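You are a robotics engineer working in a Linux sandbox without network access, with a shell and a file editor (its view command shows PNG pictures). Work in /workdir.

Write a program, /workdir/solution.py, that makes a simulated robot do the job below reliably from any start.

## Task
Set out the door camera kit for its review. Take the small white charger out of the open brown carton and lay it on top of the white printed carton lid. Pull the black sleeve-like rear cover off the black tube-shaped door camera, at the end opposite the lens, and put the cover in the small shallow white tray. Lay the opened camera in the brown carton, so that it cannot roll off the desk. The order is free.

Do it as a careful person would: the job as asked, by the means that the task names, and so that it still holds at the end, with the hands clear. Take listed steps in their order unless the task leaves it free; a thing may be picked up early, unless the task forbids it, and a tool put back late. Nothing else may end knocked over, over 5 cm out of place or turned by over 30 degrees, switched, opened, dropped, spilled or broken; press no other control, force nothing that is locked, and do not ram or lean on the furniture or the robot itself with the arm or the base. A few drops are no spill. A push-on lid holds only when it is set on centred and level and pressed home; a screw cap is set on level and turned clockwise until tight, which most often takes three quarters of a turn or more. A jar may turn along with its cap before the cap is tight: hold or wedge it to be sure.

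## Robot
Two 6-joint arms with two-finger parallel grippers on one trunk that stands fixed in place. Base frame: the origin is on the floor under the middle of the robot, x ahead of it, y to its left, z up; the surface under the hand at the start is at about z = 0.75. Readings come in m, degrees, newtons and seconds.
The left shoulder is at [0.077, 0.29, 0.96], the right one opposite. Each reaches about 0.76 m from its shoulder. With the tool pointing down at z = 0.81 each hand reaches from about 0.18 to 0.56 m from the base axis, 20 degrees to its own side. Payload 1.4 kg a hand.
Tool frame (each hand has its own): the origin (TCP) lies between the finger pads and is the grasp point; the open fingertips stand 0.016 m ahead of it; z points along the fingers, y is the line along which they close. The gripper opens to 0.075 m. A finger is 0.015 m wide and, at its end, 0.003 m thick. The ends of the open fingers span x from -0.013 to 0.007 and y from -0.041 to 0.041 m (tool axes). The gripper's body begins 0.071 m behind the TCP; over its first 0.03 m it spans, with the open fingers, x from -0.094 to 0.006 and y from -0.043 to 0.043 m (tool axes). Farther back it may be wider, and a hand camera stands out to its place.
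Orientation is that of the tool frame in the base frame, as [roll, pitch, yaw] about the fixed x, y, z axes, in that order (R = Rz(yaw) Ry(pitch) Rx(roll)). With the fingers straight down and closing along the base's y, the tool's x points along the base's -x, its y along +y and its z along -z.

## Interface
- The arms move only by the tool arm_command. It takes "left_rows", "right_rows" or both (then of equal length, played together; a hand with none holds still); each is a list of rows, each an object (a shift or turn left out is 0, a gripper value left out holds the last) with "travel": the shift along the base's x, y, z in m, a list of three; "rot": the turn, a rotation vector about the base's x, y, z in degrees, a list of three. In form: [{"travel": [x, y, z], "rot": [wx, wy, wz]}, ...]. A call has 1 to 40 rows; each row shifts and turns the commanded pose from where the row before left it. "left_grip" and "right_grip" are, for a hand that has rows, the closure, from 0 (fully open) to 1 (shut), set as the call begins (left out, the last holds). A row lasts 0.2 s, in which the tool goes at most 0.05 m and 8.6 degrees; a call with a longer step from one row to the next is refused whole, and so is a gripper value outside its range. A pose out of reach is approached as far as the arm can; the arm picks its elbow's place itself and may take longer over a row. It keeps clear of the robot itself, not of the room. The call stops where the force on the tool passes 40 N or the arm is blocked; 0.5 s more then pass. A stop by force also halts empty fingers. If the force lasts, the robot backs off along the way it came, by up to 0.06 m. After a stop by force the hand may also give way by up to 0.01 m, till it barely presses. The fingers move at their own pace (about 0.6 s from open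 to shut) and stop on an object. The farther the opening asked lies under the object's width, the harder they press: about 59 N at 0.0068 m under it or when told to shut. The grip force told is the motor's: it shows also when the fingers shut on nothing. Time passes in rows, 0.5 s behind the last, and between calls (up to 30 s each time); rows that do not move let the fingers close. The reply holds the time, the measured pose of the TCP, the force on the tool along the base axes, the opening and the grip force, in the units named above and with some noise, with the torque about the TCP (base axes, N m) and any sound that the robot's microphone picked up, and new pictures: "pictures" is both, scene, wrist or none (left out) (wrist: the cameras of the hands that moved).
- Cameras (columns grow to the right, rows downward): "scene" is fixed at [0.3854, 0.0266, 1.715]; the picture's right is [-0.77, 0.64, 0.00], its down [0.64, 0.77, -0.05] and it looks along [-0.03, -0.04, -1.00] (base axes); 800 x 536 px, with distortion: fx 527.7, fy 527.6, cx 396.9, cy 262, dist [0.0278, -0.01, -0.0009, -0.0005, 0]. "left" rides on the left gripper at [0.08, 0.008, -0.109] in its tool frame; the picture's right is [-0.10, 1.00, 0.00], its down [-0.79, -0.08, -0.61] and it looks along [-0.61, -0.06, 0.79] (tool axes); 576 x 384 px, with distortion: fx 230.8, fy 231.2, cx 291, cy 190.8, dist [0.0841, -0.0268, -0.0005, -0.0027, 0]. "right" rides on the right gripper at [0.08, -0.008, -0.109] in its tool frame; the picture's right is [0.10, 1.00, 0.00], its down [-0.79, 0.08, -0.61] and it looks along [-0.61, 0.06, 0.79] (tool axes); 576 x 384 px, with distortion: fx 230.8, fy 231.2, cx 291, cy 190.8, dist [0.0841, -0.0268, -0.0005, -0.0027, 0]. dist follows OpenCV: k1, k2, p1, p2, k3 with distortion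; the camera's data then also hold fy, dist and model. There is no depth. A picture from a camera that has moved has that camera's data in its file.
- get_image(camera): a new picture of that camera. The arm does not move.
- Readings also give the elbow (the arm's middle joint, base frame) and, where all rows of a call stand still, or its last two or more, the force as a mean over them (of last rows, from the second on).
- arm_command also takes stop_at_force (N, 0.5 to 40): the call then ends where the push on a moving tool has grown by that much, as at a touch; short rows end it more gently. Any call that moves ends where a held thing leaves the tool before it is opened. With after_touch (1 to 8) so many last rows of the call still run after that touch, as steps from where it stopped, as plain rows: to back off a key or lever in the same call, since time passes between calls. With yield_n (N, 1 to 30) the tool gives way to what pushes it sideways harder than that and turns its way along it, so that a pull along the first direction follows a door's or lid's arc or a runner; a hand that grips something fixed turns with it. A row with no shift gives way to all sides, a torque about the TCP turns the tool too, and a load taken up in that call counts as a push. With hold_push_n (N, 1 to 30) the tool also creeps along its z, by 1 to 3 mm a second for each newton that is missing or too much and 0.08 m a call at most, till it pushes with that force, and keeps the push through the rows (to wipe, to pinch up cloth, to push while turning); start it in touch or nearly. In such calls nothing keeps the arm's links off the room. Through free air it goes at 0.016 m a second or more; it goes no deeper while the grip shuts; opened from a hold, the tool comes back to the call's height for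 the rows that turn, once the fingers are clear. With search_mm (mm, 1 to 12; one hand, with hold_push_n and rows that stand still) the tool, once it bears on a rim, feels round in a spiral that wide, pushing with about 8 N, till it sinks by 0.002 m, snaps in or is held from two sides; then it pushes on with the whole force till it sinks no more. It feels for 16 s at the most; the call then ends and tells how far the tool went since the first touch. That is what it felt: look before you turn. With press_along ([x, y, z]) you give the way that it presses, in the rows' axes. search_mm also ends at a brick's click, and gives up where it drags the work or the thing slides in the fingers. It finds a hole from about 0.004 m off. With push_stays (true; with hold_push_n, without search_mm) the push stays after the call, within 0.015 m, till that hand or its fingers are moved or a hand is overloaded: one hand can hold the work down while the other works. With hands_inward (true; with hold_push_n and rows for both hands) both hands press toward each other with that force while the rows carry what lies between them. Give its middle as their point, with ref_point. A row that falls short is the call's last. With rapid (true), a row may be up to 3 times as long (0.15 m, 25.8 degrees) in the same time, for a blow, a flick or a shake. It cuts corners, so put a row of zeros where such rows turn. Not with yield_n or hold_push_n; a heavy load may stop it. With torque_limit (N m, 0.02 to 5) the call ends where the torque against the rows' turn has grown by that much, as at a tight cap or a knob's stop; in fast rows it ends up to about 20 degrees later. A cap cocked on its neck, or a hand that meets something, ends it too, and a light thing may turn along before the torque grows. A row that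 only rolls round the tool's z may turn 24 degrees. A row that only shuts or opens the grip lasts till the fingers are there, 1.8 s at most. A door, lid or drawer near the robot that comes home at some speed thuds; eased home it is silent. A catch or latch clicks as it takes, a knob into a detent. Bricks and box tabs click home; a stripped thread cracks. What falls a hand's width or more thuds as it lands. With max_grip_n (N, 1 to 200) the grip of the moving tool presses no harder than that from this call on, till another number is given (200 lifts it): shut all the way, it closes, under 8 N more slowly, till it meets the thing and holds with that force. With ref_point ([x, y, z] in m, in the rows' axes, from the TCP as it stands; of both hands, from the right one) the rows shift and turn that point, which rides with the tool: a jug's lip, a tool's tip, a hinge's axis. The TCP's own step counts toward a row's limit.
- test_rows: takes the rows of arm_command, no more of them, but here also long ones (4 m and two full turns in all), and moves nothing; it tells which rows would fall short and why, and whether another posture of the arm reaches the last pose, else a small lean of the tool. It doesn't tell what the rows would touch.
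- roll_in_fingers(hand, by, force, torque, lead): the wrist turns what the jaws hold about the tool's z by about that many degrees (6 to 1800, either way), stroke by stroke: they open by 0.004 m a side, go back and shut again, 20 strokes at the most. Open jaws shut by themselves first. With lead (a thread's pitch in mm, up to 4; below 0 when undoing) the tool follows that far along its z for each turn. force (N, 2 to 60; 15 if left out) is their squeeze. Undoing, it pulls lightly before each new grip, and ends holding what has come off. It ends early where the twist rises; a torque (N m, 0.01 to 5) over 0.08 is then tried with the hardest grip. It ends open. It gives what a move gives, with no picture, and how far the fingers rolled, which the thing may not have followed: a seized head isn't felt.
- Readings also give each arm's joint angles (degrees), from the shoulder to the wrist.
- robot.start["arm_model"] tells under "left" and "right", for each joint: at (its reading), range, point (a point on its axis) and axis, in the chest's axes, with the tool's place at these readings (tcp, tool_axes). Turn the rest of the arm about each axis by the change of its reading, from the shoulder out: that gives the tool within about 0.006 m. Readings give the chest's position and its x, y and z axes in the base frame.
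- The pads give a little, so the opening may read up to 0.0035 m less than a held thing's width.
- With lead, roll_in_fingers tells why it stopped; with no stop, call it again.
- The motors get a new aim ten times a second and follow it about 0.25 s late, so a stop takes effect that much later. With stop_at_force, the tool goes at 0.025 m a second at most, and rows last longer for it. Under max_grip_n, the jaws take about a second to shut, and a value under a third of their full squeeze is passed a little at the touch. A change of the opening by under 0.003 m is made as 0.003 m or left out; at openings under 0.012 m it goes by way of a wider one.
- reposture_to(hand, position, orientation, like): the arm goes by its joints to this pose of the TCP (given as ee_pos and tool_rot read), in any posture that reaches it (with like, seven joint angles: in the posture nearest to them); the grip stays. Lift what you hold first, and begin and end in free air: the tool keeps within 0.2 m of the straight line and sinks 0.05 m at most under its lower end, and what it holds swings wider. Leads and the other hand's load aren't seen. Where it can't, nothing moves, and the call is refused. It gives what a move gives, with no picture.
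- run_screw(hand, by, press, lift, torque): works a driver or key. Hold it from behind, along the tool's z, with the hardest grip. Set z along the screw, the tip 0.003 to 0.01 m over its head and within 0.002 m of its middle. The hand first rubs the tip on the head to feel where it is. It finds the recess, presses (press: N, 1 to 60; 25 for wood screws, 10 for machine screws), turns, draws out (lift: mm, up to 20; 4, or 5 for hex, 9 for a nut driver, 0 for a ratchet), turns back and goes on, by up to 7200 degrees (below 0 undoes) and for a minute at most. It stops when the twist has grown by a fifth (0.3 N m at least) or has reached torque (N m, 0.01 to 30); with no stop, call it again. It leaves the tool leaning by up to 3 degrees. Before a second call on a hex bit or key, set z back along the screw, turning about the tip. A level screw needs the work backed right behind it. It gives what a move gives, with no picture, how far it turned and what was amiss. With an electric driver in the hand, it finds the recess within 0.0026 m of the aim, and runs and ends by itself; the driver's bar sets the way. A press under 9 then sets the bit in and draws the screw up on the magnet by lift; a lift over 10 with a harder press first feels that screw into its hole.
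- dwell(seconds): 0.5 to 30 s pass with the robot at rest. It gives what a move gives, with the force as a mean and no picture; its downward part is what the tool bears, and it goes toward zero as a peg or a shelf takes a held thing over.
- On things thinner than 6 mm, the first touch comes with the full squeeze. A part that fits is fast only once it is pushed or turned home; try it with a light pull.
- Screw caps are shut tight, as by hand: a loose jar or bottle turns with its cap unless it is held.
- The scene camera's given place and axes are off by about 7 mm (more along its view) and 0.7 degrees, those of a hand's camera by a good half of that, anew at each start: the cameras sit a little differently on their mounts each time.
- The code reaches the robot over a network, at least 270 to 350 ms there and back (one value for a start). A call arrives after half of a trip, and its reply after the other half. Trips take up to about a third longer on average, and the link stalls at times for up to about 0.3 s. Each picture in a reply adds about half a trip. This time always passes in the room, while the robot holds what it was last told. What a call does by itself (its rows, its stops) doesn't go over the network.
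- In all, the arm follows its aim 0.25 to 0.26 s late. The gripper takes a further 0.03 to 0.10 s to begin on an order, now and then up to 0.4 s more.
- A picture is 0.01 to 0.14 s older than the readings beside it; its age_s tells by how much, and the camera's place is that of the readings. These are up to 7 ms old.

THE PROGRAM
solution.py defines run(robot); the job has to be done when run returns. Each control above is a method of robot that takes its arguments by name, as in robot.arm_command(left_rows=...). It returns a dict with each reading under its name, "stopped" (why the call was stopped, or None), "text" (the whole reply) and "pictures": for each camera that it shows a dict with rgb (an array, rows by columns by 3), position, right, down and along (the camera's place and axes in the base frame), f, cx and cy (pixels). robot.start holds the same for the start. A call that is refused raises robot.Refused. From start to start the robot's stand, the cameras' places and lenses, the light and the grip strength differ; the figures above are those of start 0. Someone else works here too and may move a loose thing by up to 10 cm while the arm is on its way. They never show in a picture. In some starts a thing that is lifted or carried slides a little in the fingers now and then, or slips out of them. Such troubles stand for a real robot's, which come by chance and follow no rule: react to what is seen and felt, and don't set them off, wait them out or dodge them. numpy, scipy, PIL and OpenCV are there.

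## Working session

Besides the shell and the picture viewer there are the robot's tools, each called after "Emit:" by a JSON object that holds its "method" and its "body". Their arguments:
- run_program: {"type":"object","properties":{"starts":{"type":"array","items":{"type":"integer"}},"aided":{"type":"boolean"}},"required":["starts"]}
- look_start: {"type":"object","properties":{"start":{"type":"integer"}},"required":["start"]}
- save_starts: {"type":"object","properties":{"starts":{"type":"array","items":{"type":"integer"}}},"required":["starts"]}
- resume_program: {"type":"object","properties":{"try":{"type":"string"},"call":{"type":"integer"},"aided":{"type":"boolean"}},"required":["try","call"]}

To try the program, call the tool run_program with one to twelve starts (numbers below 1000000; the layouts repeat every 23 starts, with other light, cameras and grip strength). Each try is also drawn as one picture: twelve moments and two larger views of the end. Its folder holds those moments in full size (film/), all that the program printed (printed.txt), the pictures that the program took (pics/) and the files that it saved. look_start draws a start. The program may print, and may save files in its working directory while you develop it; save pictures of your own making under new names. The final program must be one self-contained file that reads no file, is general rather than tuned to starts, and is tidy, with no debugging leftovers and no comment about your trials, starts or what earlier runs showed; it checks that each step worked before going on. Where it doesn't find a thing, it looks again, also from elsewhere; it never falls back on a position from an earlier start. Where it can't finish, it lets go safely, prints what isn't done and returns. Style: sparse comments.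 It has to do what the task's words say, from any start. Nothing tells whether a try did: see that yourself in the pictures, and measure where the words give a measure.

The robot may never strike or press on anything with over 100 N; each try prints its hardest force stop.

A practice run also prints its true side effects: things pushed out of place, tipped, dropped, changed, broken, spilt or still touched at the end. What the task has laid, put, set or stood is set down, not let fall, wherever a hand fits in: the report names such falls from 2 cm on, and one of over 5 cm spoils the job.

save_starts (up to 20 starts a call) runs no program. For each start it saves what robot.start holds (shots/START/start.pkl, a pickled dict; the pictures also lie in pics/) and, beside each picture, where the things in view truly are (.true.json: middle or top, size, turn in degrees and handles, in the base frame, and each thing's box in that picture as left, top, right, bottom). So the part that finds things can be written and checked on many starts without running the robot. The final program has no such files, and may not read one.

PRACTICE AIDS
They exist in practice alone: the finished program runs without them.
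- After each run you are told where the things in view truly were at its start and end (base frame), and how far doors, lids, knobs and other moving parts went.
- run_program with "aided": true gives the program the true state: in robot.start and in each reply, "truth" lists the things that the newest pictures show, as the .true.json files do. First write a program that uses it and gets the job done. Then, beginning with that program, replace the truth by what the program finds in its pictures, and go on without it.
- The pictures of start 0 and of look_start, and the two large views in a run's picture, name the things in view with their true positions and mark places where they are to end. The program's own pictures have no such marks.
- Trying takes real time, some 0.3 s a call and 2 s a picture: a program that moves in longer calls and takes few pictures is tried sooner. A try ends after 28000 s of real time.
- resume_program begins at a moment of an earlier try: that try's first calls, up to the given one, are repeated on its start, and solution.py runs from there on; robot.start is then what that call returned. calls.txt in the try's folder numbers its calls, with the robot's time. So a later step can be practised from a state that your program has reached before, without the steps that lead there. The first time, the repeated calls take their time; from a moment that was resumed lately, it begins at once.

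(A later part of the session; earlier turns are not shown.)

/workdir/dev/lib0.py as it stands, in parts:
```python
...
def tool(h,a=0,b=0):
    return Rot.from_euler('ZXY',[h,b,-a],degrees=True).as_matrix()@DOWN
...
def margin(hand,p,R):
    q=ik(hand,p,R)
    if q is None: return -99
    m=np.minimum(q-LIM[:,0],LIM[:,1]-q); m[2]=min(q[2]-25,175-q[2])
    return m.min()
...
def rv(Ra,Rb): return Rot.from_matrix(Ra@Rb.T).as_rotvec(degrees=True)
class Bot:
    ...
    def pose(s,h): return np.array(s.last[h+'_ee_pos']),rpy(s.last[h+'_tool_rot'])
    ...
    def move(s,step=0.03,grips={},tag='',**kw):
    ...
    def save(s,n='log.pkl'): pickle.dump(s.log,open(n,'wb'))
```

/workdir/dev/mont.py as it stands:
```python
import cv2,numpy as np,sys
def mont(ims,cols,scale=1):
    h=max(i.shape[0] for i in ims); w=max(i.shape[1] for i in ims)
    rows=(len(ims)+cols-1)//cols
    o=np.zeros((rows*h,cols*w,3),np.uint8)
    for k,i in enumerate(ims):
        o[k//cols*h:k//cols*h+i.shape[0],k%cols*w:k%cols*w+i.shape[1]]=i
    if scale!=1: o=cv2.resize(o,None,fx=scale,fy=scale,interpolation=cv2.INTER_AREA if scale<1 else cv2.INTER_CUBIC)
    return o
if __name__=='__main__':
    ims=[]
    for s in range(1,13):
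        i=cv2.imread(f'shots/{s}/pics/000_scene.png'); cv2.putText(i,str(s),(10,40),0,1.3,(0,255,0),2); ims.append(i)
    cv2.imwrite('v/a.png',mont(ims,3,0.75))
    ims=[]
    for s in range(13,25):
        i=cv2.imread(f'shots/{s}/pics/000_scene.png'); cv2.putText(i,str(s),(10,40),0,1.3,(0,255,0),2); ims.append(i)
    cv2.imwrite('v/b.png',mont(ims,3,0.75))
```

Emit:
{"method": "run_program", "body": {"starts": [0], "aided": true}}

```text
start 0: the program ran to its end; ended at 30 s after 15 calls; force stops 0; side effects: none; picture: runs/003_start0/film.png
truly, at the start (base frame, m): usb charger middle [0.539, 0.111, 0.779], turned -135.0 degrees; carton lid middle [0.29, -0.106, 0.761], turned -135.0 degrees; door camera middle [0.467, -0.018, 0.767], turned 131.0 degrees; camera carton middle [0.551, 0.1, 0.775], turned -135.0 degrees; fisheye lens middle [0.437, -0.047, 0.765], turned -19.0 degrees; focus ring middle [0.444, -0.04, 0.765], turned to 60.0 degrees (shut 0.0, open 120.0); camera antenna middle [0.441, -0.026, 0.757], turned to 0.9 degrees (shut 0.0, open 90.0); rear cover middle [0.485, -0.002, 0.769], turned 131.0 degrees; parts tray middle [0.587, -0.134, 0.755], turned -135.0 degrees; power bank middle [0.294, -0.514, 0.761], turned -65.0 degrees; usb cable middle [0.651, -0.251, 0.755]
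truly, at the end (base frame, m): usb charger middle [0.539, 0.111, 0.779], turned -135.0 degrees; carton lid middle [0.29, -0.106, 0.761], turned -135.0 degrees; door camera middle [0.467, -0.018, 0.767], turned 131.0 degrees; camera carton middle [0.551, 0.1, 0.775], turned -135.0 degrees; rear cover middle [0.485, -0.002, 0.769], turned 131.0 degrees; focus ring middle [0.444, -0.04, 0.765], turned to 60.0 degrees (shut 0.0, open 120.0); camera antenna middle [0.441, -0.026, 0.757], turned to 0.9 degrees (shut 0.0, open 90.0); fisheye lens middle [0.437, -0.047, 0.765], turned -19.0 degrees; parts tray middle [0.587, -0.134, 0.755], turned -135.0 degrees; usb cable middle [0.651, -0.251, 0.755]; big usb plug middle [0.686, -0.238, 0.754], turned -64.0 degrees; micro plug middle [0.695, -0.288, 0.753], turned 172.0 degrees; computer mouse middle [0.786, 0.062, 0.762], turned 75.0 degrees; left mouse button middle [0.783, 0.093, 0.763], turned to -0.0 degrees (shut 0.0, open 2.0); scroll wheel middle [0.795, 0.097, 0.764], turned to -0.0 degrees (shut 0.0, open 360.0); right mouse button middle [0.806, 0.088, 0.763], turned to -0.0 degrees (shut 0.0, open 2.0)
truly, parts that move: focus ring turns from 0 (shut) to 120 (open) degrees: 60 at the start, 60 to 60 on the way, 60 at the end; camera antenna turns from 0 (shut) to 90 (open) degrees: 0.9 at the start, 0.9 to 0.9 on the way, 0.9 at the end; power bank button slides from 0 (shut) to 2 (open) mm: -0 at the start, -0 to -0 on the way, -0 at the end; back leaf turns from 0 (shut) to 28 (open) degrees: 28 at the start, 28 to 28 on the way, 28 at the end; left mouse button turns from 0 (shut) to 2 (open) degrees: -0 at the start, -0 to -0 on the way, -0 at the end; scroll wheel turns from 0 (shut) to 360 (open) degrees: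 -0 at the start, -0 to -0 on the way, -0 at the end; right mouse button turns from 0 (shut) to 2 (open) degrees: -0 at the start, -0 to -0 on the way, -0 at the end; down arrow key slides from 0 (shut) to 2 (open) mm: -0 at the start, -0 to -0 on the way, -0 at the end
re': [0.29, -0.106, 0.761], 'size': [0.136, 0.091, 0.022], 'yaw': -135.0, 'tilt': 0, 'foot_top_z': [0.75, 0.772]}, {'name': 'door camera', 'centre': [0.467, -0.018, 0.767], 'size': [0.035, 0.035, 0.059], 'yaw': 131.0, 'tilt': 87, 'foot_top_z': [0.742, 0.793]}, {'name': 'camera carton', 'centre': [0.551, 0.1, 0.775], 'size': [0.13, 0.085, 0.05], 'yaw': -135.0, 'tilt': 0, 'foot_top_z': [0.75, 0.8]}, {'name': 'rear cover', 'centre': [0.485, -0.002, 0.769], 'size': [0.031, 0.031, 0.036], 'yaw': 131.0, 'tilt': 87, 'foot_top_z': [0.746, 0.791]}, {'name': 'focus ring', 'centre': [0.444, -0.04, 0.765], 'handles': [[0.444, -0.04, 0.765]], 'moves': 'turns', 'axis': [-0.72, -0.69, -0.06], 'pivot': [0.444, -0.04, 0.765], 'now': 60.0, 'shut_open': [0.0, 120.0]}, {'name': 'camera antenna', 'centre': [0.441, -0.026, 0.757], 'handles': [[0.446, -0.022, 0.758]], 'moves': 'turns', 'axis': [0.42, -0.37, -0.83], 'pivot': [0.462, -0.007, 0.759], 'now': 0.9, 'shut_open': [0.0, 90.0]}, {'name': 'fisheye lens', 'centre': [0.437, -0.047, 0.765], 'size': [0.03, 0.03, 0.015], 'yaw': -19.0, 'tilt': 93, 'foot_top_z': [0.748, 0.782]}, {'name': 'parts tray', 'centre': [0.587, -0.134, 0.755], 'size': [0.085, 0.06, 0.01], 'yaw': -135.0, 'tilt': 0, 'foot_top_z': [0.75, 0.76]}, {'name': 'usb cable', 'centre': [0.651, -0.251, 0.755], 'corners': [[0.697, -0.274, 0.753], [0.694, -0.232, 0.759], [0.611, -0.248, 0.758], [0.608, -0.273, 0.752]], 'top_z': 0.76}, {'name': 'big usb plug', 'centre': [0.686, -0.238, 0.754], 'size': [0.015, 0.008, 0.038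], 'yaw': -64.0, 'tilt': 90, 'foot_top_z': [0.75, 0.757]}, {'name': 'micro plug', 'centre': [0.695, -0.288, 0.753], 'size': [0.009, 0.006, 0.028], 'yaw': 172.0, 'tilt': 90, 'foot_top_z': [0.75, 0.756]}, {'name': 'computer mouse', 'centre': [0.786, 0.062, 0.762], 'size': [0.113, 0.06, 0.024], 'yaw': 75.0, 'tilt': 0, 'foot_top_z': [0.75, 0.774]}, {'name': 'left mouse button', 'centre': [0.783, 0.093, 0.763], 'handles': [[0.783, 0.1, 0.769]], 'moves': 'turns', 'axis': [-0.97, 0.25, 0.0], 'pivot': [0.79, 0.074, 0.77], 'now': -0.0, 'shut_open': [0.0, 2.0]}, {'name': 'scroll wheel', 'centre': [0.795, 0.097, 0.764], 'moves': 'turns', 'axis': [-0.97, 0.25, 0.0], 'pivot': [0.795, 0.097, 0.764], 'now': -0.0, 'shut_open': [0.0, 360.0]}, {'name': 'right mouse button', 'centre': [0.806, 0.088, 0.763], 'handles': [[0.808, 0.094, 0.769]], 'moves': 'turns', 'axis': [-0.97, 0.25, 0.0], 'pivot': [0.79, 0.074, 0.77], 'now': -0.0, 'shut_open': [0.0, 2.0]}], 'pictures': {}}
```

```bash
cd /workdir; ls runs/003_start0 runs/003_start0/*/; cut -c1-330 runs/003_start0/printed.txt; cat runs/003_start0/calls.txt | cut -c1-200
```

```text
runs/003_start0:
calls.txt
film
film.png
log.pkl
pics
printed.txt
solution.py

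runs/003_start0/film/:
00_0s.png
01_2s.png
02_2s.png
03_8s.png
04_8s.png
05_13s.png
06_13s.png
07_18s.png
08_18s.png
09_25s.png
10_25s.png
11_30s.png

runs/003_start0/pics/:
000_left.json
000_left.png
000_right.json
000_right.png
000_scene.json
000_scene.png
001_scene.json
001_scene.png
002_left.json
002_left.png
003_left.json
003_left.png
004_left.json
004_left.png
006_left.json
006_left.png
007_left.json
007_left.png
009_left.json
009_left.png
010_left.json
010_left.png
011_left.json
011_left.png
011_scene.json
011_scene.png
013_right.json
013_right.png
015_left.json
015_left.png
015_right.json
015_right.png
016_left.json
016_left.png
017_left.json
017_left.png
<class 'list'>
clear left t 2.5 p [0.3481 0.1481 0.9534] err [-1.9 -1.9  3.4] [-0.2 -0.2 -0.5] F [-4.0, 2.2, -0.9] op 0.0751 0.1 q [22.5, 18.6, 0.0, 88.9, 72.2, 89.8, 42.0] None
clear right t 2.5 p [ 0.2774 -0.3986  1.0005] err [-2.6  1.4  0.5] [-0.2  0.2 -0.3] F [-4.5, 3.5, -4.0] op 0.0751 0.0 q [-22.1, 2.3, 0.0, 97.7, 80.2, 90.2, -11.8] None
clock: 2.5
left_ee_pos: [0.3481, 0.1481, 0.9534]
left_tool_rot: [-179.7, 0.1, -160.5]
left_wrist_force: [-4.0, 2.2, -0.9]
left_wrist_torque: [0.01, -0.05, -0.02]
left_opening: 0.0751
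left_gripper_force: 0.1
left_joint angles: [22.5, 18.6, 0.0, 88.9, 72.2, 89.8, 42.0]
left_elbow: [0.1558, 0.26, 1.2101]
right_ee_pos: [0.2774, -0.3986, 1.0005]
right_tool_rot: [-179.8, -0.2, 169.7]
right_wrist_force: [-4.5, 3.5, -4.0]
right_wrist_torque: [0.0, -0.03, -0.07]
right_opening: 0.0751
right_gripper_force: 0.0
right_joint angles: [-22.1, 2.3, 0.0, 97.7, 80.2, 90.2, -11.8]
right_elbow: [0.0881, -0.3111, 1.2239]
left joints allow a turn about the tool's z of: [170.0, -70.0]
right joints allow a turn about the tool's z of: [140.0, -110.0]
chest position: [0.0, -0.0002, 0.96]
chest axes: [[1.0, 0.0, 0.0], [0.0, 1.0, 0.0], [0.0, 0.0, 1.0]]
hov left t 5.1 p [ 0.4586 -0.0228  0.8838] err [0.6565 3.0727 3.8   ] [ 0.2 -0.2  0.1] F [-9.1, 6.0, -0.6] op 0.0751 0.2 q [33.0, 46.4, 0.0, 63.3, 55.9, 86.2, 74.6] None
hov left t 6.5 p [ 0.4582 -0.0252  0.844 ] err [0.2565 0.6727 4.    ] [-0.4  0.   0. ] F [-2.6, 1.7, 0.7] op 0.0751 0.1 q [33.4, 51.3, 0.0, 63.0, 53.9, 86.4, 74.7] None
hov left t 7.7 p [ 0.4587 -0.0242  0.8126] err [0.7565 1.6727 2.6   ] [-0.3  0.2  0. ] F [-2.8, 2.8, 1.2] op 0.0751 0.0 q [33.4, 55.7, 0.0, 61.8, 52.9, 87.0, 74.7] None
hov left t 9.3 p [ 0.4579 -0.0254  0.8058] err [-0.0435  0.4727 -4.2   ] [ 0.2  0.6 -0.1] F [6.2, -4.8, -0.6] op 0.0751 0.0 q [40.4, 51.8, 0.0, 69.6, 46.3, 108.0, 81.0] None
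side left t 12.9 p [ 0.4567 -0.0266  0.82  ] err [-1.2435 -0.7273  0.    ] [0.3 0.1 0.1] F [3.7, -3.8, -0.4] op 0.0751 0.1 q [39.0, 47.7, 0.0, 74.8, 33.1, 86.0, -9.2] None
side left t 14.3 p [ 0.4771 -0.0457  0.8086] err [-0.8435  0.1727 -1.4   ] [ 0.7  0.2 -0.2] F [5.4, -5.4, -2.1] op 0.0751 0.0 q [38.6, 47.5, 0.0, 81.1, 17.4, 84.4, -8.9] None
chg left t 16.8 p [0.4979 0.118  0.8933] err [-2.1 -2.  -6.7] [0.5 0.9 0.2] F [-0.6, 0.0, -2.1] op 0.0751 0.0 q [21.9, 40.0, 0.0, 69.9, 52.6, 82.5, -21.7] None
chg left t 18.4 p [0.5212 0.1276 0.8475] err [ 1.2 -2.4  7.5] [ 0.3 -0.7  0.2] F [0.2, 0.0, 1.8] op 0.0751 0.0 q [19.9, 45.1, 0.0, 71.9, 44.2, 82.2, -23.6] None
show left t 20.9 p [0.4222 0.0302 0.9047] err [2.2 0.2 4.7] [-0.  -0.7 -0. ] F [-5.0, 4.0, -1.9] op 0.0751 0.0 q [32.3, 50.0, 0.0, 50.4, 76.4, 86.1, 32.3] None
lookleft right t 24.5 p [ 0.4169 -0.1225  0.9521] err [-3.1 -2.5  2.1] [-0.2  0.2 -0.8] F [-6.7, -2.4, -2.3] op 0.0751 0.1 q [21.7, 15.4, 0.0, 94.6, 49.0, 68.4, -43.4] None
lookleft left t 26.2 p [0.4225 0.0292 0.9048] err [ 2.5 -0.8  4.8] [-0.1 -0.4 -0.1] F [-6.4, 3.9, -1.0] op 0.0243 0.0 q [32.3, 50.5, 0.0, 49.5, 76.9, 85.9, 32.3] None
lookleft right t 26.2 p [ 0.4208 -0.1006  0.9359] err [ 0.8 -0.6  5.9] [-0.2 -0.5 -0.5] F [-2.4, 0.7, 1.0] op 0.0751 0.2 q [20.3, 16.0, 0.0, 100.2, 40.2, 56.8, -52.2] None
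shut left t 27.7 p [0.4222 0.0292 0.9049] err [ 2.2 -0.8  4.9] [-0.1 -0.4 -0.1] F [-6.0, 3.7, -1.5] op 0.0 42.9 q [32.3, 50.5, 0.0, 49.5, 77.0, 85.9, 32.3] None
shut left t 28.9 p [0.4222 0.0291 0.9049] err [ 2.2 -0.9  4.9] [-0.1 -0.4 -0.1] F [-5.4, 3.7, -0.8] op 0.0 42.9 q [32.3, 50.5, 0.0, 49.5, 77.0, 85.9, 32.3] None
clock: 28.9
left_ee_pos: [0.4222, 0.0291, 0.9049]
left_tool_rot: [-174.9, 0.4, 179.9]
left_wrist_force: [-5.4, 3.7, -0.8]
left_mean force: [-6.04, 4.17, -1.75]
left_wrist_torque: [-0.03, -0.03, -0.01]
left_opening: 0.0
left_gripper_force: 42.9
left_joint angles: [32.3, 50.5, 0.0, 49.5, 77.0, 85.9, 32.3]
left_elbow: [0.249, 0.181, 1.1279]
right_ee_pos: [0.4207, -0.1004, 0.9349]
right_tool_rot: [-179.4, 40.0, -99.9]
right_wrist_force: [-2.3, 0.9, 1.6]
right_mean force: [-1.12, 0.19, 0.96]
right_wrist_torque: [-0.05, 0.04, -0.04]
right_opening: 0.0751
right_gripper_force: 0.0
right_joint angles: [20.3, 16.2, 0.0, 100.2, 40.2, 56.6, -52.4]
right_elbow: [0.1481, -0.268, 1.2141]
left joints allow a turn about the tool's z of: [150.0, -80.0]
chest position: [0.0, -0.0002, 0.96]
chest axes: [[1.0, 0.0, 0.0], [0.0, 1.0, 0.0], [0.0, 0.0, 1.0]]
{'stopped': None, 'text': 'left hand would fall short: row 1 (row 1: joint 4 at its end (1 is at the shoulder); short by 0.071 m and 0.0 degrees; no clear posture reaches the last pose from here; it does with the tool turned by [-15.0, 0.0, 0.0] degrees about the base axes)', 'left hand would fall short': 'row 1 (row 1: joint 4 
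1 2.5 s arm_command
2 5.1 s arm_command
3 6.5 s arm_command
4 7.7 s arm_command
5 9.3 s arm_command
6 12.9 s arm_command
7 14.3 s arm_command
8 16.8 s arm_command
9 18.4 s arm_command
10 20.9 s arm_command
11 24.5 s arm_command
12 26.2 s arm_command
13 27.7 s arm_command
14 28.9 s arm_command
15 29.5 s test_rows
```

View /workdir/runs/003_start0/film.png

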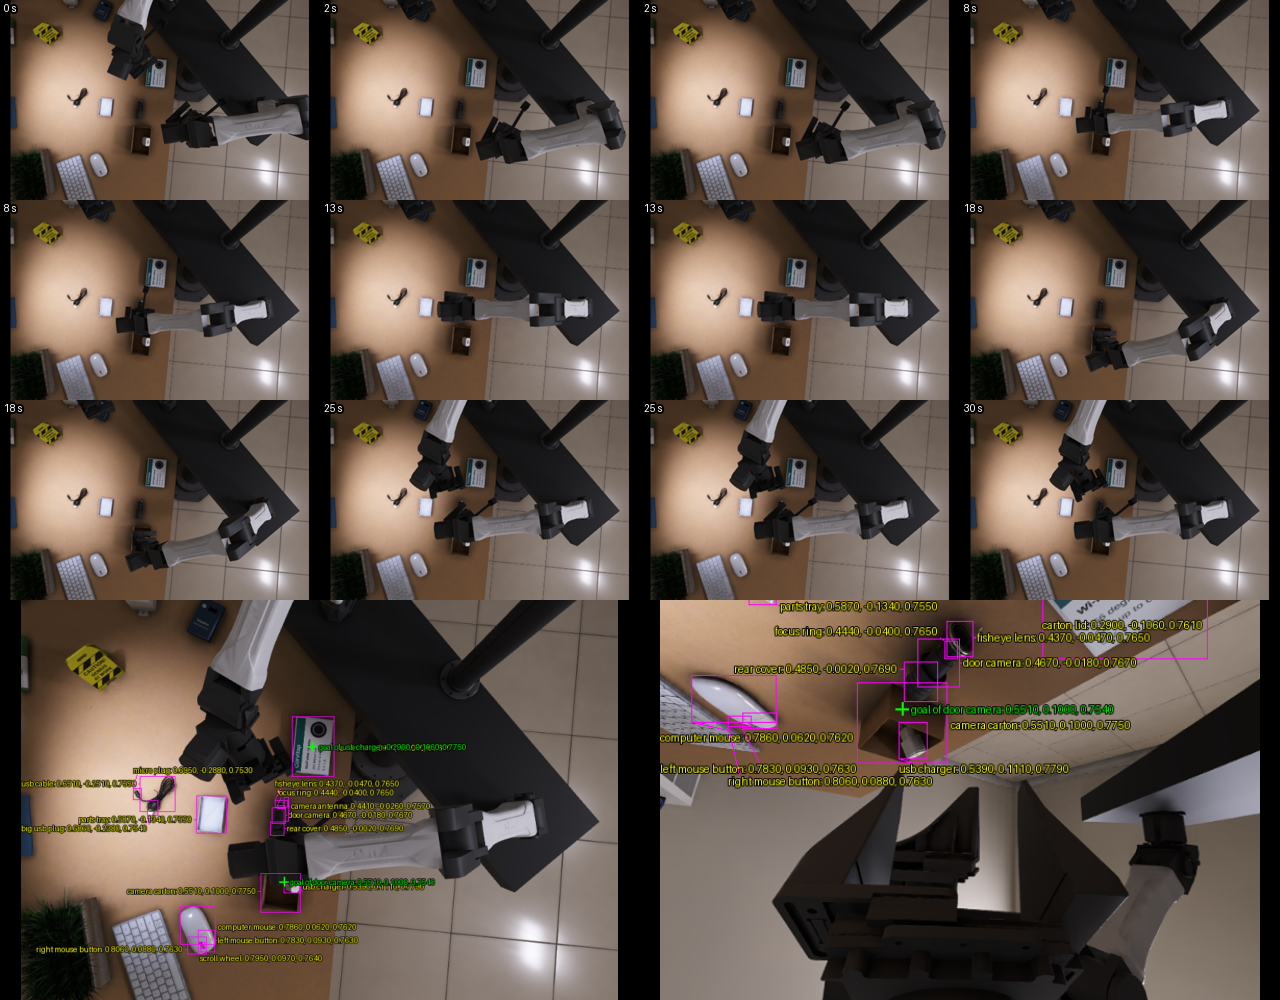

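```bash
cd /workdir; cat > dev/m.py <<'E'
import sys,cv2,numpy as np,glob
from mont import mont
# usage: m.py out cols scale gamma files...
out,cols,scale,g=sys.argv[1],int(sys.argv[2]),float(sys.argv[3]),float(sys.argv[4])
ims=[]
for f in sys.argv[5:]:
    i=cv2.imread(f); i=(255*(i/255.)**g).astype(np.uint8)
    cv2.putText(i,f.split('/')[-1][:-4],(5,18),0,0.55,(0,255,0),1); ims.append(i)
cv2.imwrite(out,mont(ims,cols,scale))
E
P=runs/003_start0/pics; python3 dev/m.py v/a.png 3 1.0 0.6 $P/00[2-9]_left.png $P/01[01]_left.png $P/013_right.png $P/015_*.png $P/017_left.png
```

```text
(no output)
```

View /workdir/v/a.png

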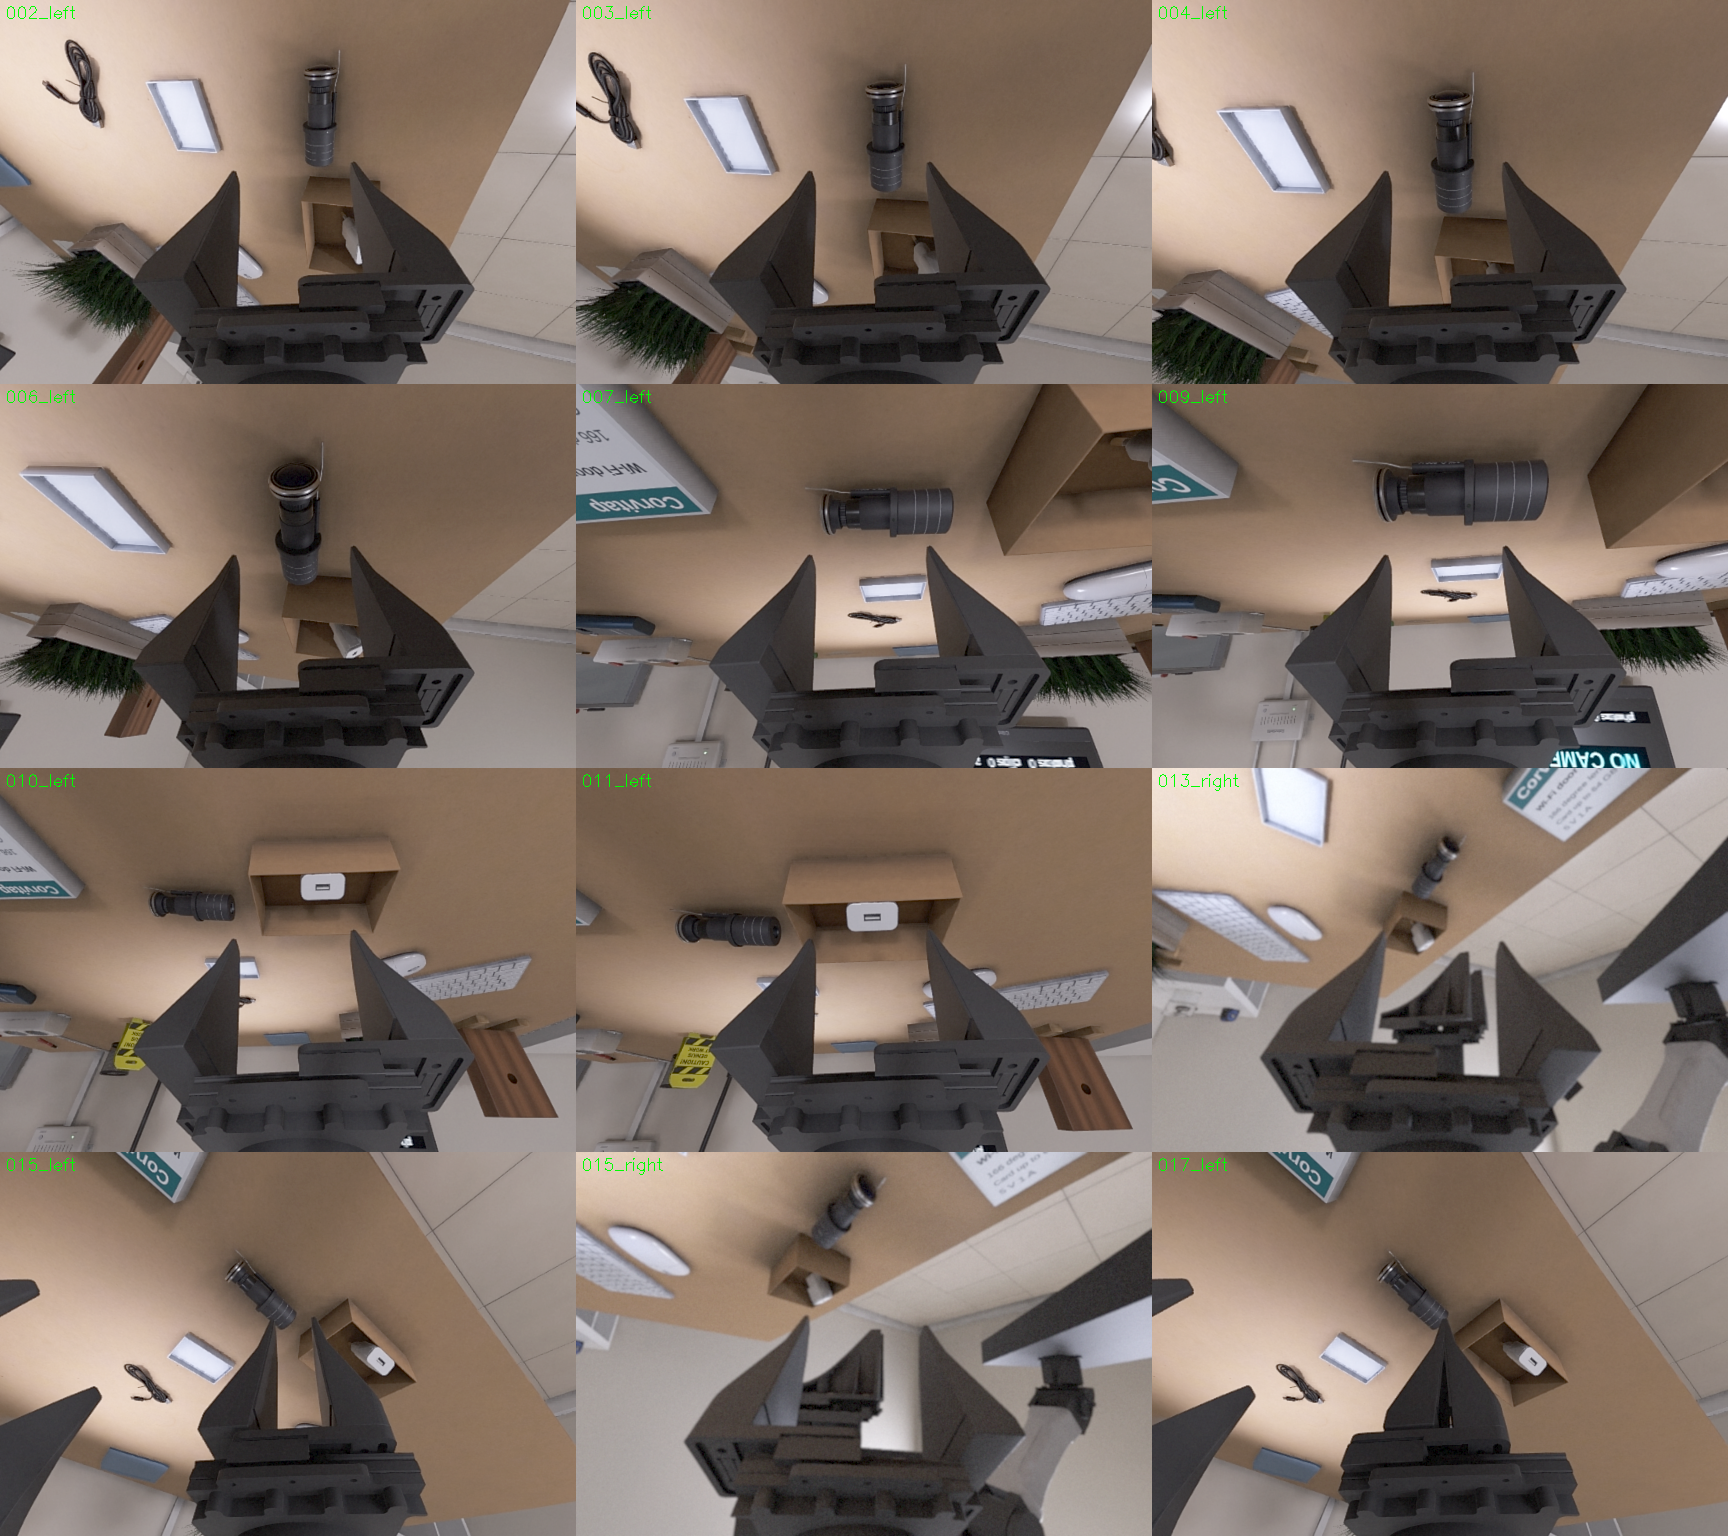

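```bash
cd /workdir; cat > dev/crop.py <<'E'
import sys,cv2,numpy as np
from mont import mont
# crop.py out cols size gamma file:cx:cy:half ...
out,cols,size,g=sys.argv[1],int(sys.argv[2]),int(sys.argv[3]),float(sys.argv[4])
ims=[]
for a in sys.argv[5:]:
    f,cx,cy,h=a.split(':');cx,cy,h=int(cx),int(cy),int(h)
    i=cv2.imread(f); i=cv2.getRectSubPix(i,(2*h,2*h),(cx-.5,cy-.5))
    i=(255*(i/255.)**g).astype(np.uint8)
    i=cv2.resize(i,(size,size),interpolation=cv2.INTER_CUBIC)
    cv2.putText(i,f.split('/')[-1][:-4],(5,18),0,0.55,(0,255,0),1); ims.append(i)
cv2.imwrite(out,mont(ims,cols))
E
P=runs/003_start0/pics; python3 dev/crop.py v/a.png 2 700 0.5 $P/009_left.png:300:105:110 $P/004_left.png:300:140:80 $P/013_right.png:280:240:70 $P/015_right.png:270:230:70
```

```text
(no output)
```

View /workdir/v/a.png

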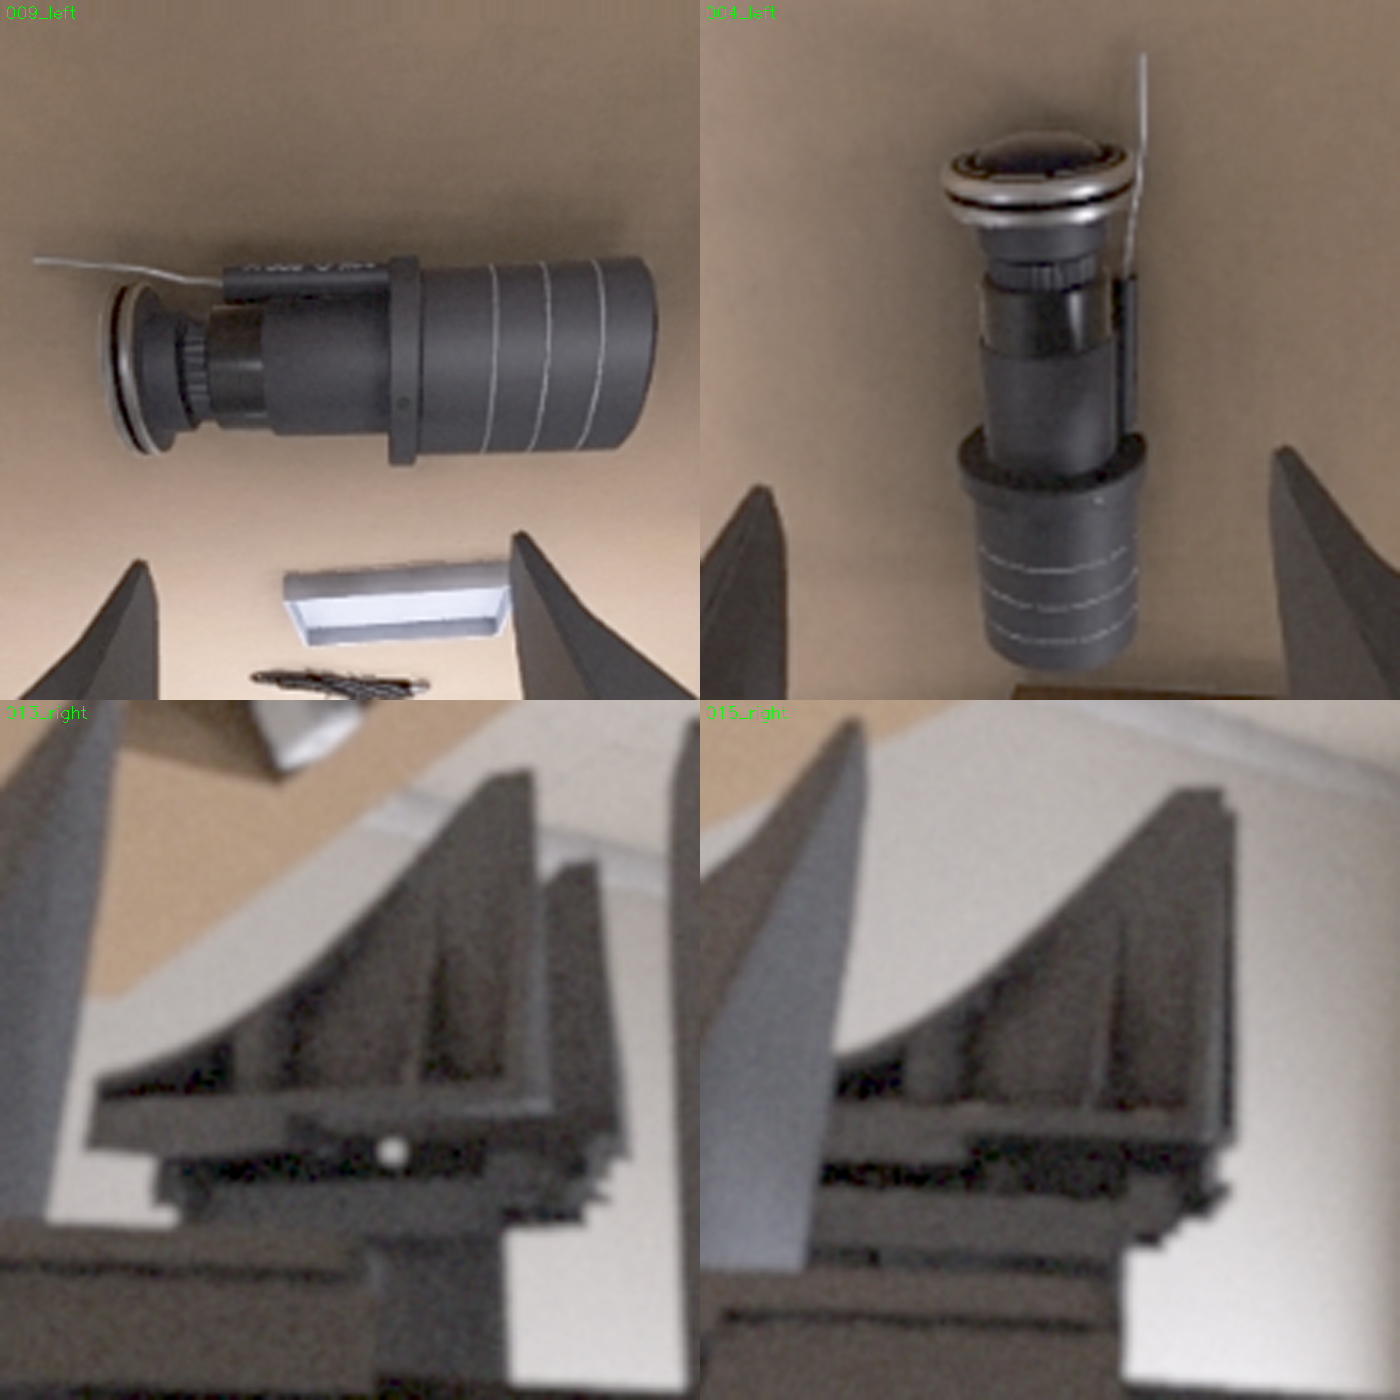

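```bash
cd /workdir; cat > dev/geo.py <<'E'
import json,cv2,numpy as np,math
from scipy.spatial.transform import Rotation as Rot
def load(f):
    p=json.load(open(f[:-4]+'.json')); p={k:(np.array(v) if isinstance(v,list) else v) for k,v in p.items()}
    p['rgb']=cv2.imread(f)[:,:,::-1].copy(); return p
def camR(p):
    R=np.array([p['right'],p['down'],p['along']]).T
    u,_,vt=np.linalg.svd(R); return u@vt
def proj(p,X,R=None,t=None):
    R=camR(p) if R is None else R; t=p['position'] if t is None else t
    c=(np.asarray(X,float)-t)@R
    x,y=c[...,0]/c[...,2],c[...,1]/c[...,2]
    k1,k2,p1,p2,k3=p['dist']; r2=x*x+y*y; g=1+r2*(k1+r2*(k2+r2*k3))
    return np.stack([p['f']*(x*g+2*p1*x*y+p2*(r2+2*x*x))+p['cx'],p['fy']*(y*g+p1*(r2+2*y*y)+2*p2*x*y)+p['cy']],-1)
def rect(c,size,yaw,z):
    a=math.radians(yaw);u=np.array([math.cos(a),math.sin(a),0]);v=np.array([-u[1],u[0],0])
    return np.array([[c[0],c[1],z]+i*u*size[0]/2+j*v*size[1]/2 for i,j in((1,1),(-1,1),(-1,-1),(1,-1))])
def poly(im,p,P,col,s=1,**k):
    Q=np.concatenate([np.linspace(P[i],P[(i+1)%len(P)],12) for i in range(len(P))])
    q=(proj(p,Q,**k)+.5)*s-.5
    if np.abs(q).max()<1e4: cv2.polylines(im,[np.round(q*16).astype(np.int32)],True,col,1,cv2.LINE_AA,4)
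E
cat > dev/t.py <<'E'
from geo import *
from mont import mont
ims=[]
for n in ['002_left','004_left','006_left','007_left','011_left','013_right']:
    p=load(f'runs/003_start0/pics/{n}.png'); im=(255*(p['rgb'][:,:,::-1]/255.)**.6).astype(np.uint8).copy()
    poly(im,p,rect([.551,.1],[.13,.085],45,.8),(0,255,0))
    poly(im,p,rect([.587,-.134],[.085,.06],45,.76),(0,255,0))
    poly(im,p,rect([.29,-.106],[.136,.091],45,.772),(0,255,0))
    poly(im,p,np.array([[.437,-.047,.765],[.485,-.002,.769]]),(0,255,0))
    ims.append(im)
cv2.imwrite('v/a.png',mont(ims,3))
E
python3 dev/t.py
```

```text
(no output)
```

View /workdir/v/a.png

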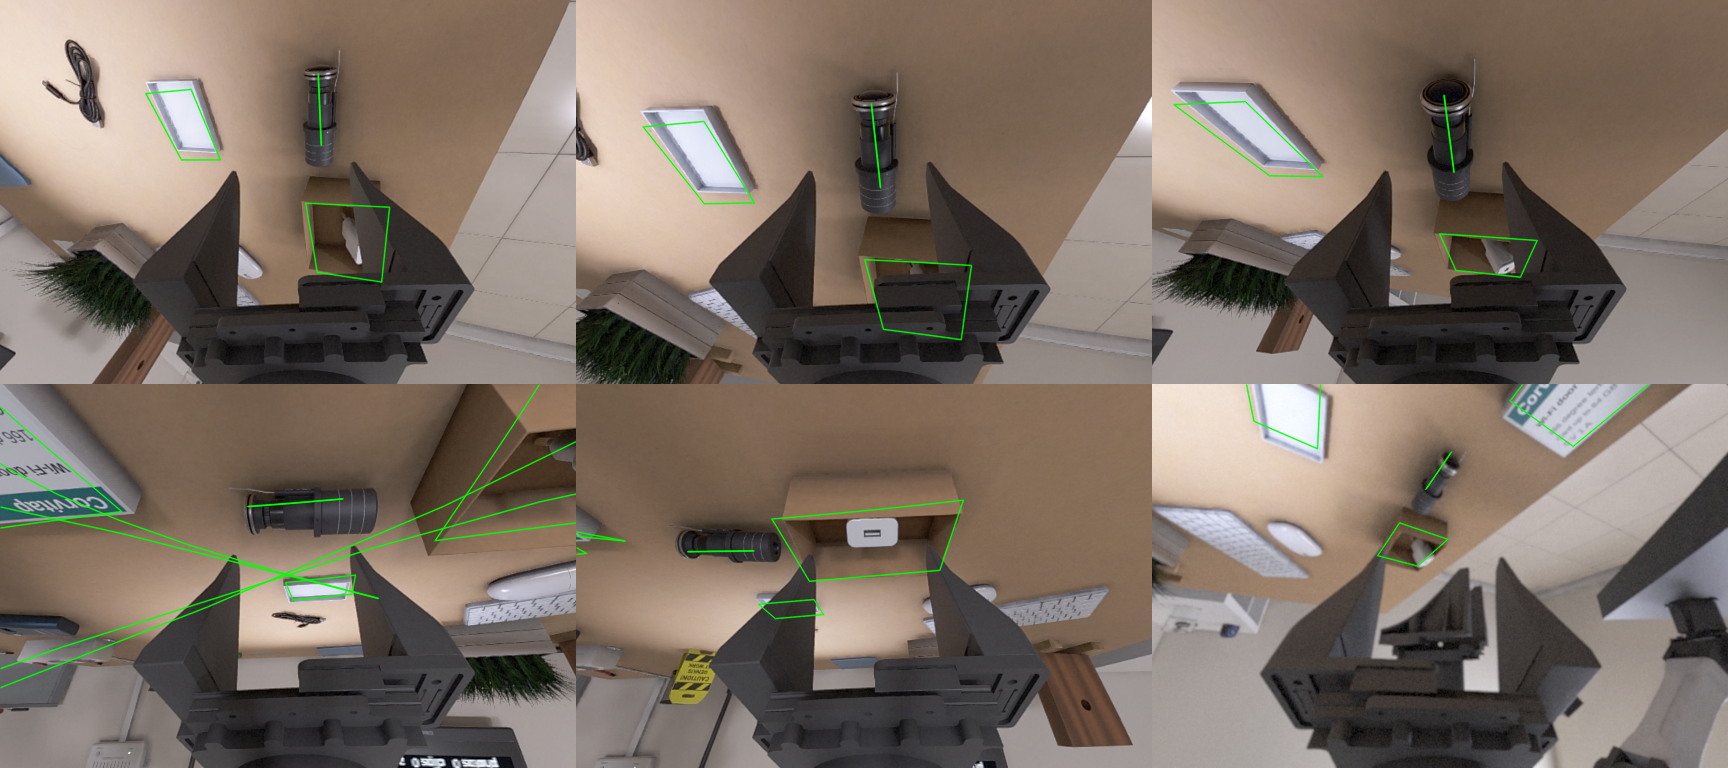

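```bash
cd /workdir; cat > dev/t.py <<'E'
from lib0 import *
res=[]
for x in (0.38,0.42,0.46,0.5):
 for y in (-0.12,-0.08,-0.04,0,0.04):
  for z in (0.84,):
   best=[]
   for psi in range(-135,-30,15):
    e=np.array([math.cos(math.radians(psi)),math.sin(math.radians(psi)),0]);P=np.array([x,y,z])
    for bl in range(-45,46,15):
     ml=margin('left',P-0.014*e,tool(psi,30,bl))
     for dr in (0,):
      mr=min(margin('right',P+k*e,tool(psi+180,65,-bl+dr)) for k in (0.028,0.09))
      best.append((round(min(ml,mr)),psi,bl,round(ml),round(mr)))
   best.sort(reverse=True); print(x,y,z,best[:4])
E
python3 dev/t.py | sed 's/np.float64//g'
```

```text
0.38 -0.12 0.84 [(24, -105, 0, 39, 24), (22, -105, 15, 62, 22), (14, -120, 0, 25, 14), (13, -90, -15, 27, 13)]
0.38 -0.08 0.84 [(27, -105, 0, 44, 27), (23, -90, 30, 63, 23), (23, -90, 15, 72, 23), (23, -90, 0, 54, 23)]
0.38 -0.04 0.84 [(27, -90, 30, 55, 27), (27, -105, 0, 46, 27), (26, -90, 15, 67, 26), (24, -90, 0, 57, 24)]
0.38 0 0.84 [(30, -90, 15, 60, 30), (28, -105, 0, 47, 28), (27, -90, 30, 47, 27), (26, -90, 0, 58, 26)]
0.38 0.04 0.84 [(35, -90, 15, 53, 35), (30, -90, 0, 57, 30), (30, -105, 0, 47, 30), (29, -90, 30, 40, 29)]
0.42 -0.12 0.84 [(27, -105, 15, 51, 27), (22, -105, 30, 58, 22), (21, -105, 0, 21, 24), (14, -105, 45, 53, 14)]
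0.42 -0.08 0.84 [(29, -105, 15, 57, 29), (27, -105, 0, 36, 27), (23, -90, 45, 60, 23), (23, -90, 30, 69, 23)]
0.42 -0.04 0.84 [(32, -105, 0, 39, 32), (28, -90, 45, 51, 28), (28, -105, 15, 53, 28), (27, -90, 30, 62, 27)]
0.42 0 0.84 [(37, -105, 0, 40, 37), (32, -90, 30, 55, 32), (29, -90, 45, 43, 29), (29, -90, 15, 65, 29)]
0.42 0.04 0.84 [(39, -105, 0, 40, 39), (38, -90, 30, 48, 38), (33, -90, 15, 61, 33), (32, -105, 15, 44, 32)]
0.46 -0.12 0.84 [(30, -105, 30, 55, 30), (27, -105, 15, 37, 27), (24, -120, 15, 25, 24), (23, -105, 45, 51, 23)]
0.46 -0.08 0.84 [(32, -105, 15, 49, 32), (30, -105, 30, 52, 30), (24, -120, 15, 37, 24), (23, -90, 45, 60, 23)]
0.46 -0.04 0.84 [(37, -105, 15, 50, 37), (30, -105, 30, 49, 30), (29, -105, 0, 29, 31), (28, -90, 45, 58, 28)]
0.46 0 0.84 [(39, -105, 15, 46, 39), (34, -90, 45, 51, 34), (32, -105, 30, 45, 32), (32, -105, 0, 32, 36)]
0.46 0.04 0.84 [(41, -105, 15, 41, 42), (36, -90, 45, 45, 36), (36, -90, 30, 56, 36), (35, -105, 30, 41, 35)]
0.5 -0.12 0.84 [(32, -105, 45, 48, 32), (30, -105, 30, 48, 30), (26, -120, 30, 37, 26), (18, -135, 30, 20, 18)]
0.5 -0.08 0.84 [(36, -105, 30, 49, 36), (31, -105, 15, 33, 31), (30, -105, 45, 46, 30), (27, -120, 30, 34, 27)]
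0.5 -0.04 0.84 [(40, -105, 30, 46, 40), (36, -105, 15, 44, 36), (30, -120, 15, 30, 35), (29, -120, 30, 30, 29)]
0.5 0 0.84 [(42, -105, 30, 42, 42), (41, -105, 15, 43, 41), (33, -90, 45, 53, 33), (30, -90, 30, 57, 30)]
0.5 0.04 0.84 [(39, -105, 15, 39, 46), (38, -90, 45, 50, 38), (38, -105, 30, 38, 43), (34, -90, 30, 54, 34)]
```

```bash
cd /workdir; cat > dev/e2.py <<'E'
def tr(r,names=('door camera','rear cover','fisheye lens','camera antenna','focus ring','usb charger')):
    for t in r.get('truth',[]):
        if t['name'] in names: print('    T',t['name'],t['centre'],t.get('yaw'),t.get('tilt'),t.get('now'))
def hd(a): return np.array([math.cos(math.radians(a)),math.sin(math.radians(a)),0])
UP=np.array([0,0,1.])
def run(robot):
    b=Bot(robot)
    T={t['name']:t for t in robot.start['truth']}
    c=np.array(T['door camera']['centre'])
    w=c-0.018*hd(43.5); w[2]=0.773
    R=tool(43.5,28,-8)
    try:
        b.move(right=(np.array([0.30,-0.32,0.95]),tool(20,20)),left=(np.array([0.35,0.15,0.95]),tool(20)),tag='clear')
        b.move(left=(w+0.05*UP,R),tag='hov',grips={'left':0.25},pictures='wrist')
        e=b.pose('left')[0]-(w+0.05*UP); e[2]=0
        b.move(left=(w-e,R),step=0.01,tag='down',pictures='wrist')
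        b.move(left=(w-e,R),grips={'left':1},tag='grip',pictures='wrist'); tr(b.last)
        b.move(left=(w+0.07*UP,R),step=0.015,tag='lift',pictures='wrist'); tr(b.last)
        P=np.array([0.45,-0.05,0.84]); psi=-105; e=hd(psi)
        b.move(left=(P+[0.01,0,0.0],tool(-30,28,5)),tag='turn')
        RL=tool(psi,28,15)
        b.move(left=(P-0.018*e+0.007*UP,RL),tag='turn',pictures='both'); tr(b.last)
        RR=tool(psi+180,65,-15)
        g=P+0.028*e
        b.move(right=(g+0.09*e+0.02*UP,RR),grips={'right':0.2},tag='pre',pictures='both'); tr(b.last)
        p0,R0_=b.cmd['right']
        for a in (35,45,50,55,60,65,75):
          for roll in (0,-30,30):
            Rt=tool(psi+180,a,-15+roll)
            rows=[{'travel':[0,0,0],'rot':rv(Rt,R0_).tolist()},{'travel':(g+0.04*e-p0).tolist()}]+[{'travel':(-0.005*e).tolist()}]*11
            print(a,roll,robot.test_rows(right_rows=rows)['text'][:230].replace('\n',' | '))
        b.move(right=(g+0.04*e,RR),step=0.015,tag='pre2',pictures='wrist')
        er=b.pose('right')[0]-(g+0.04*e); el=b.pose('left')[0]-b.cmd['left'][0]
        g=g-er+el
        b.move(right=(g,RR),step=0.01,tag='in',pictures='both'); tr(b.last)
        b.move(right=(g,RR),grips={'right':1},tag='grip',pictures='both'); tr(b.last); print(b.last['text'])
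        for k in range(1,8):
            b.move(right=(g+0.008*k*e,RR),step=0.004,tag='pull')
            print('       L',b.last['left_ee_pos'],b.last['left_wrist_force'],b.last['left_opening'],[l for l in b.last['text'].split('\n') if 'ound' in l or 'hear' in l]); tr(b.last)
        b.move(right=(g+0.08*e,RR),left=b.cmd['left'],step=0.01,tag='apart',pictures='both'); tr(b.last)
    finally: b.save()
E
cat dev/lib0.py dev/e2.py > solution.py
```

```text
(no output)
```

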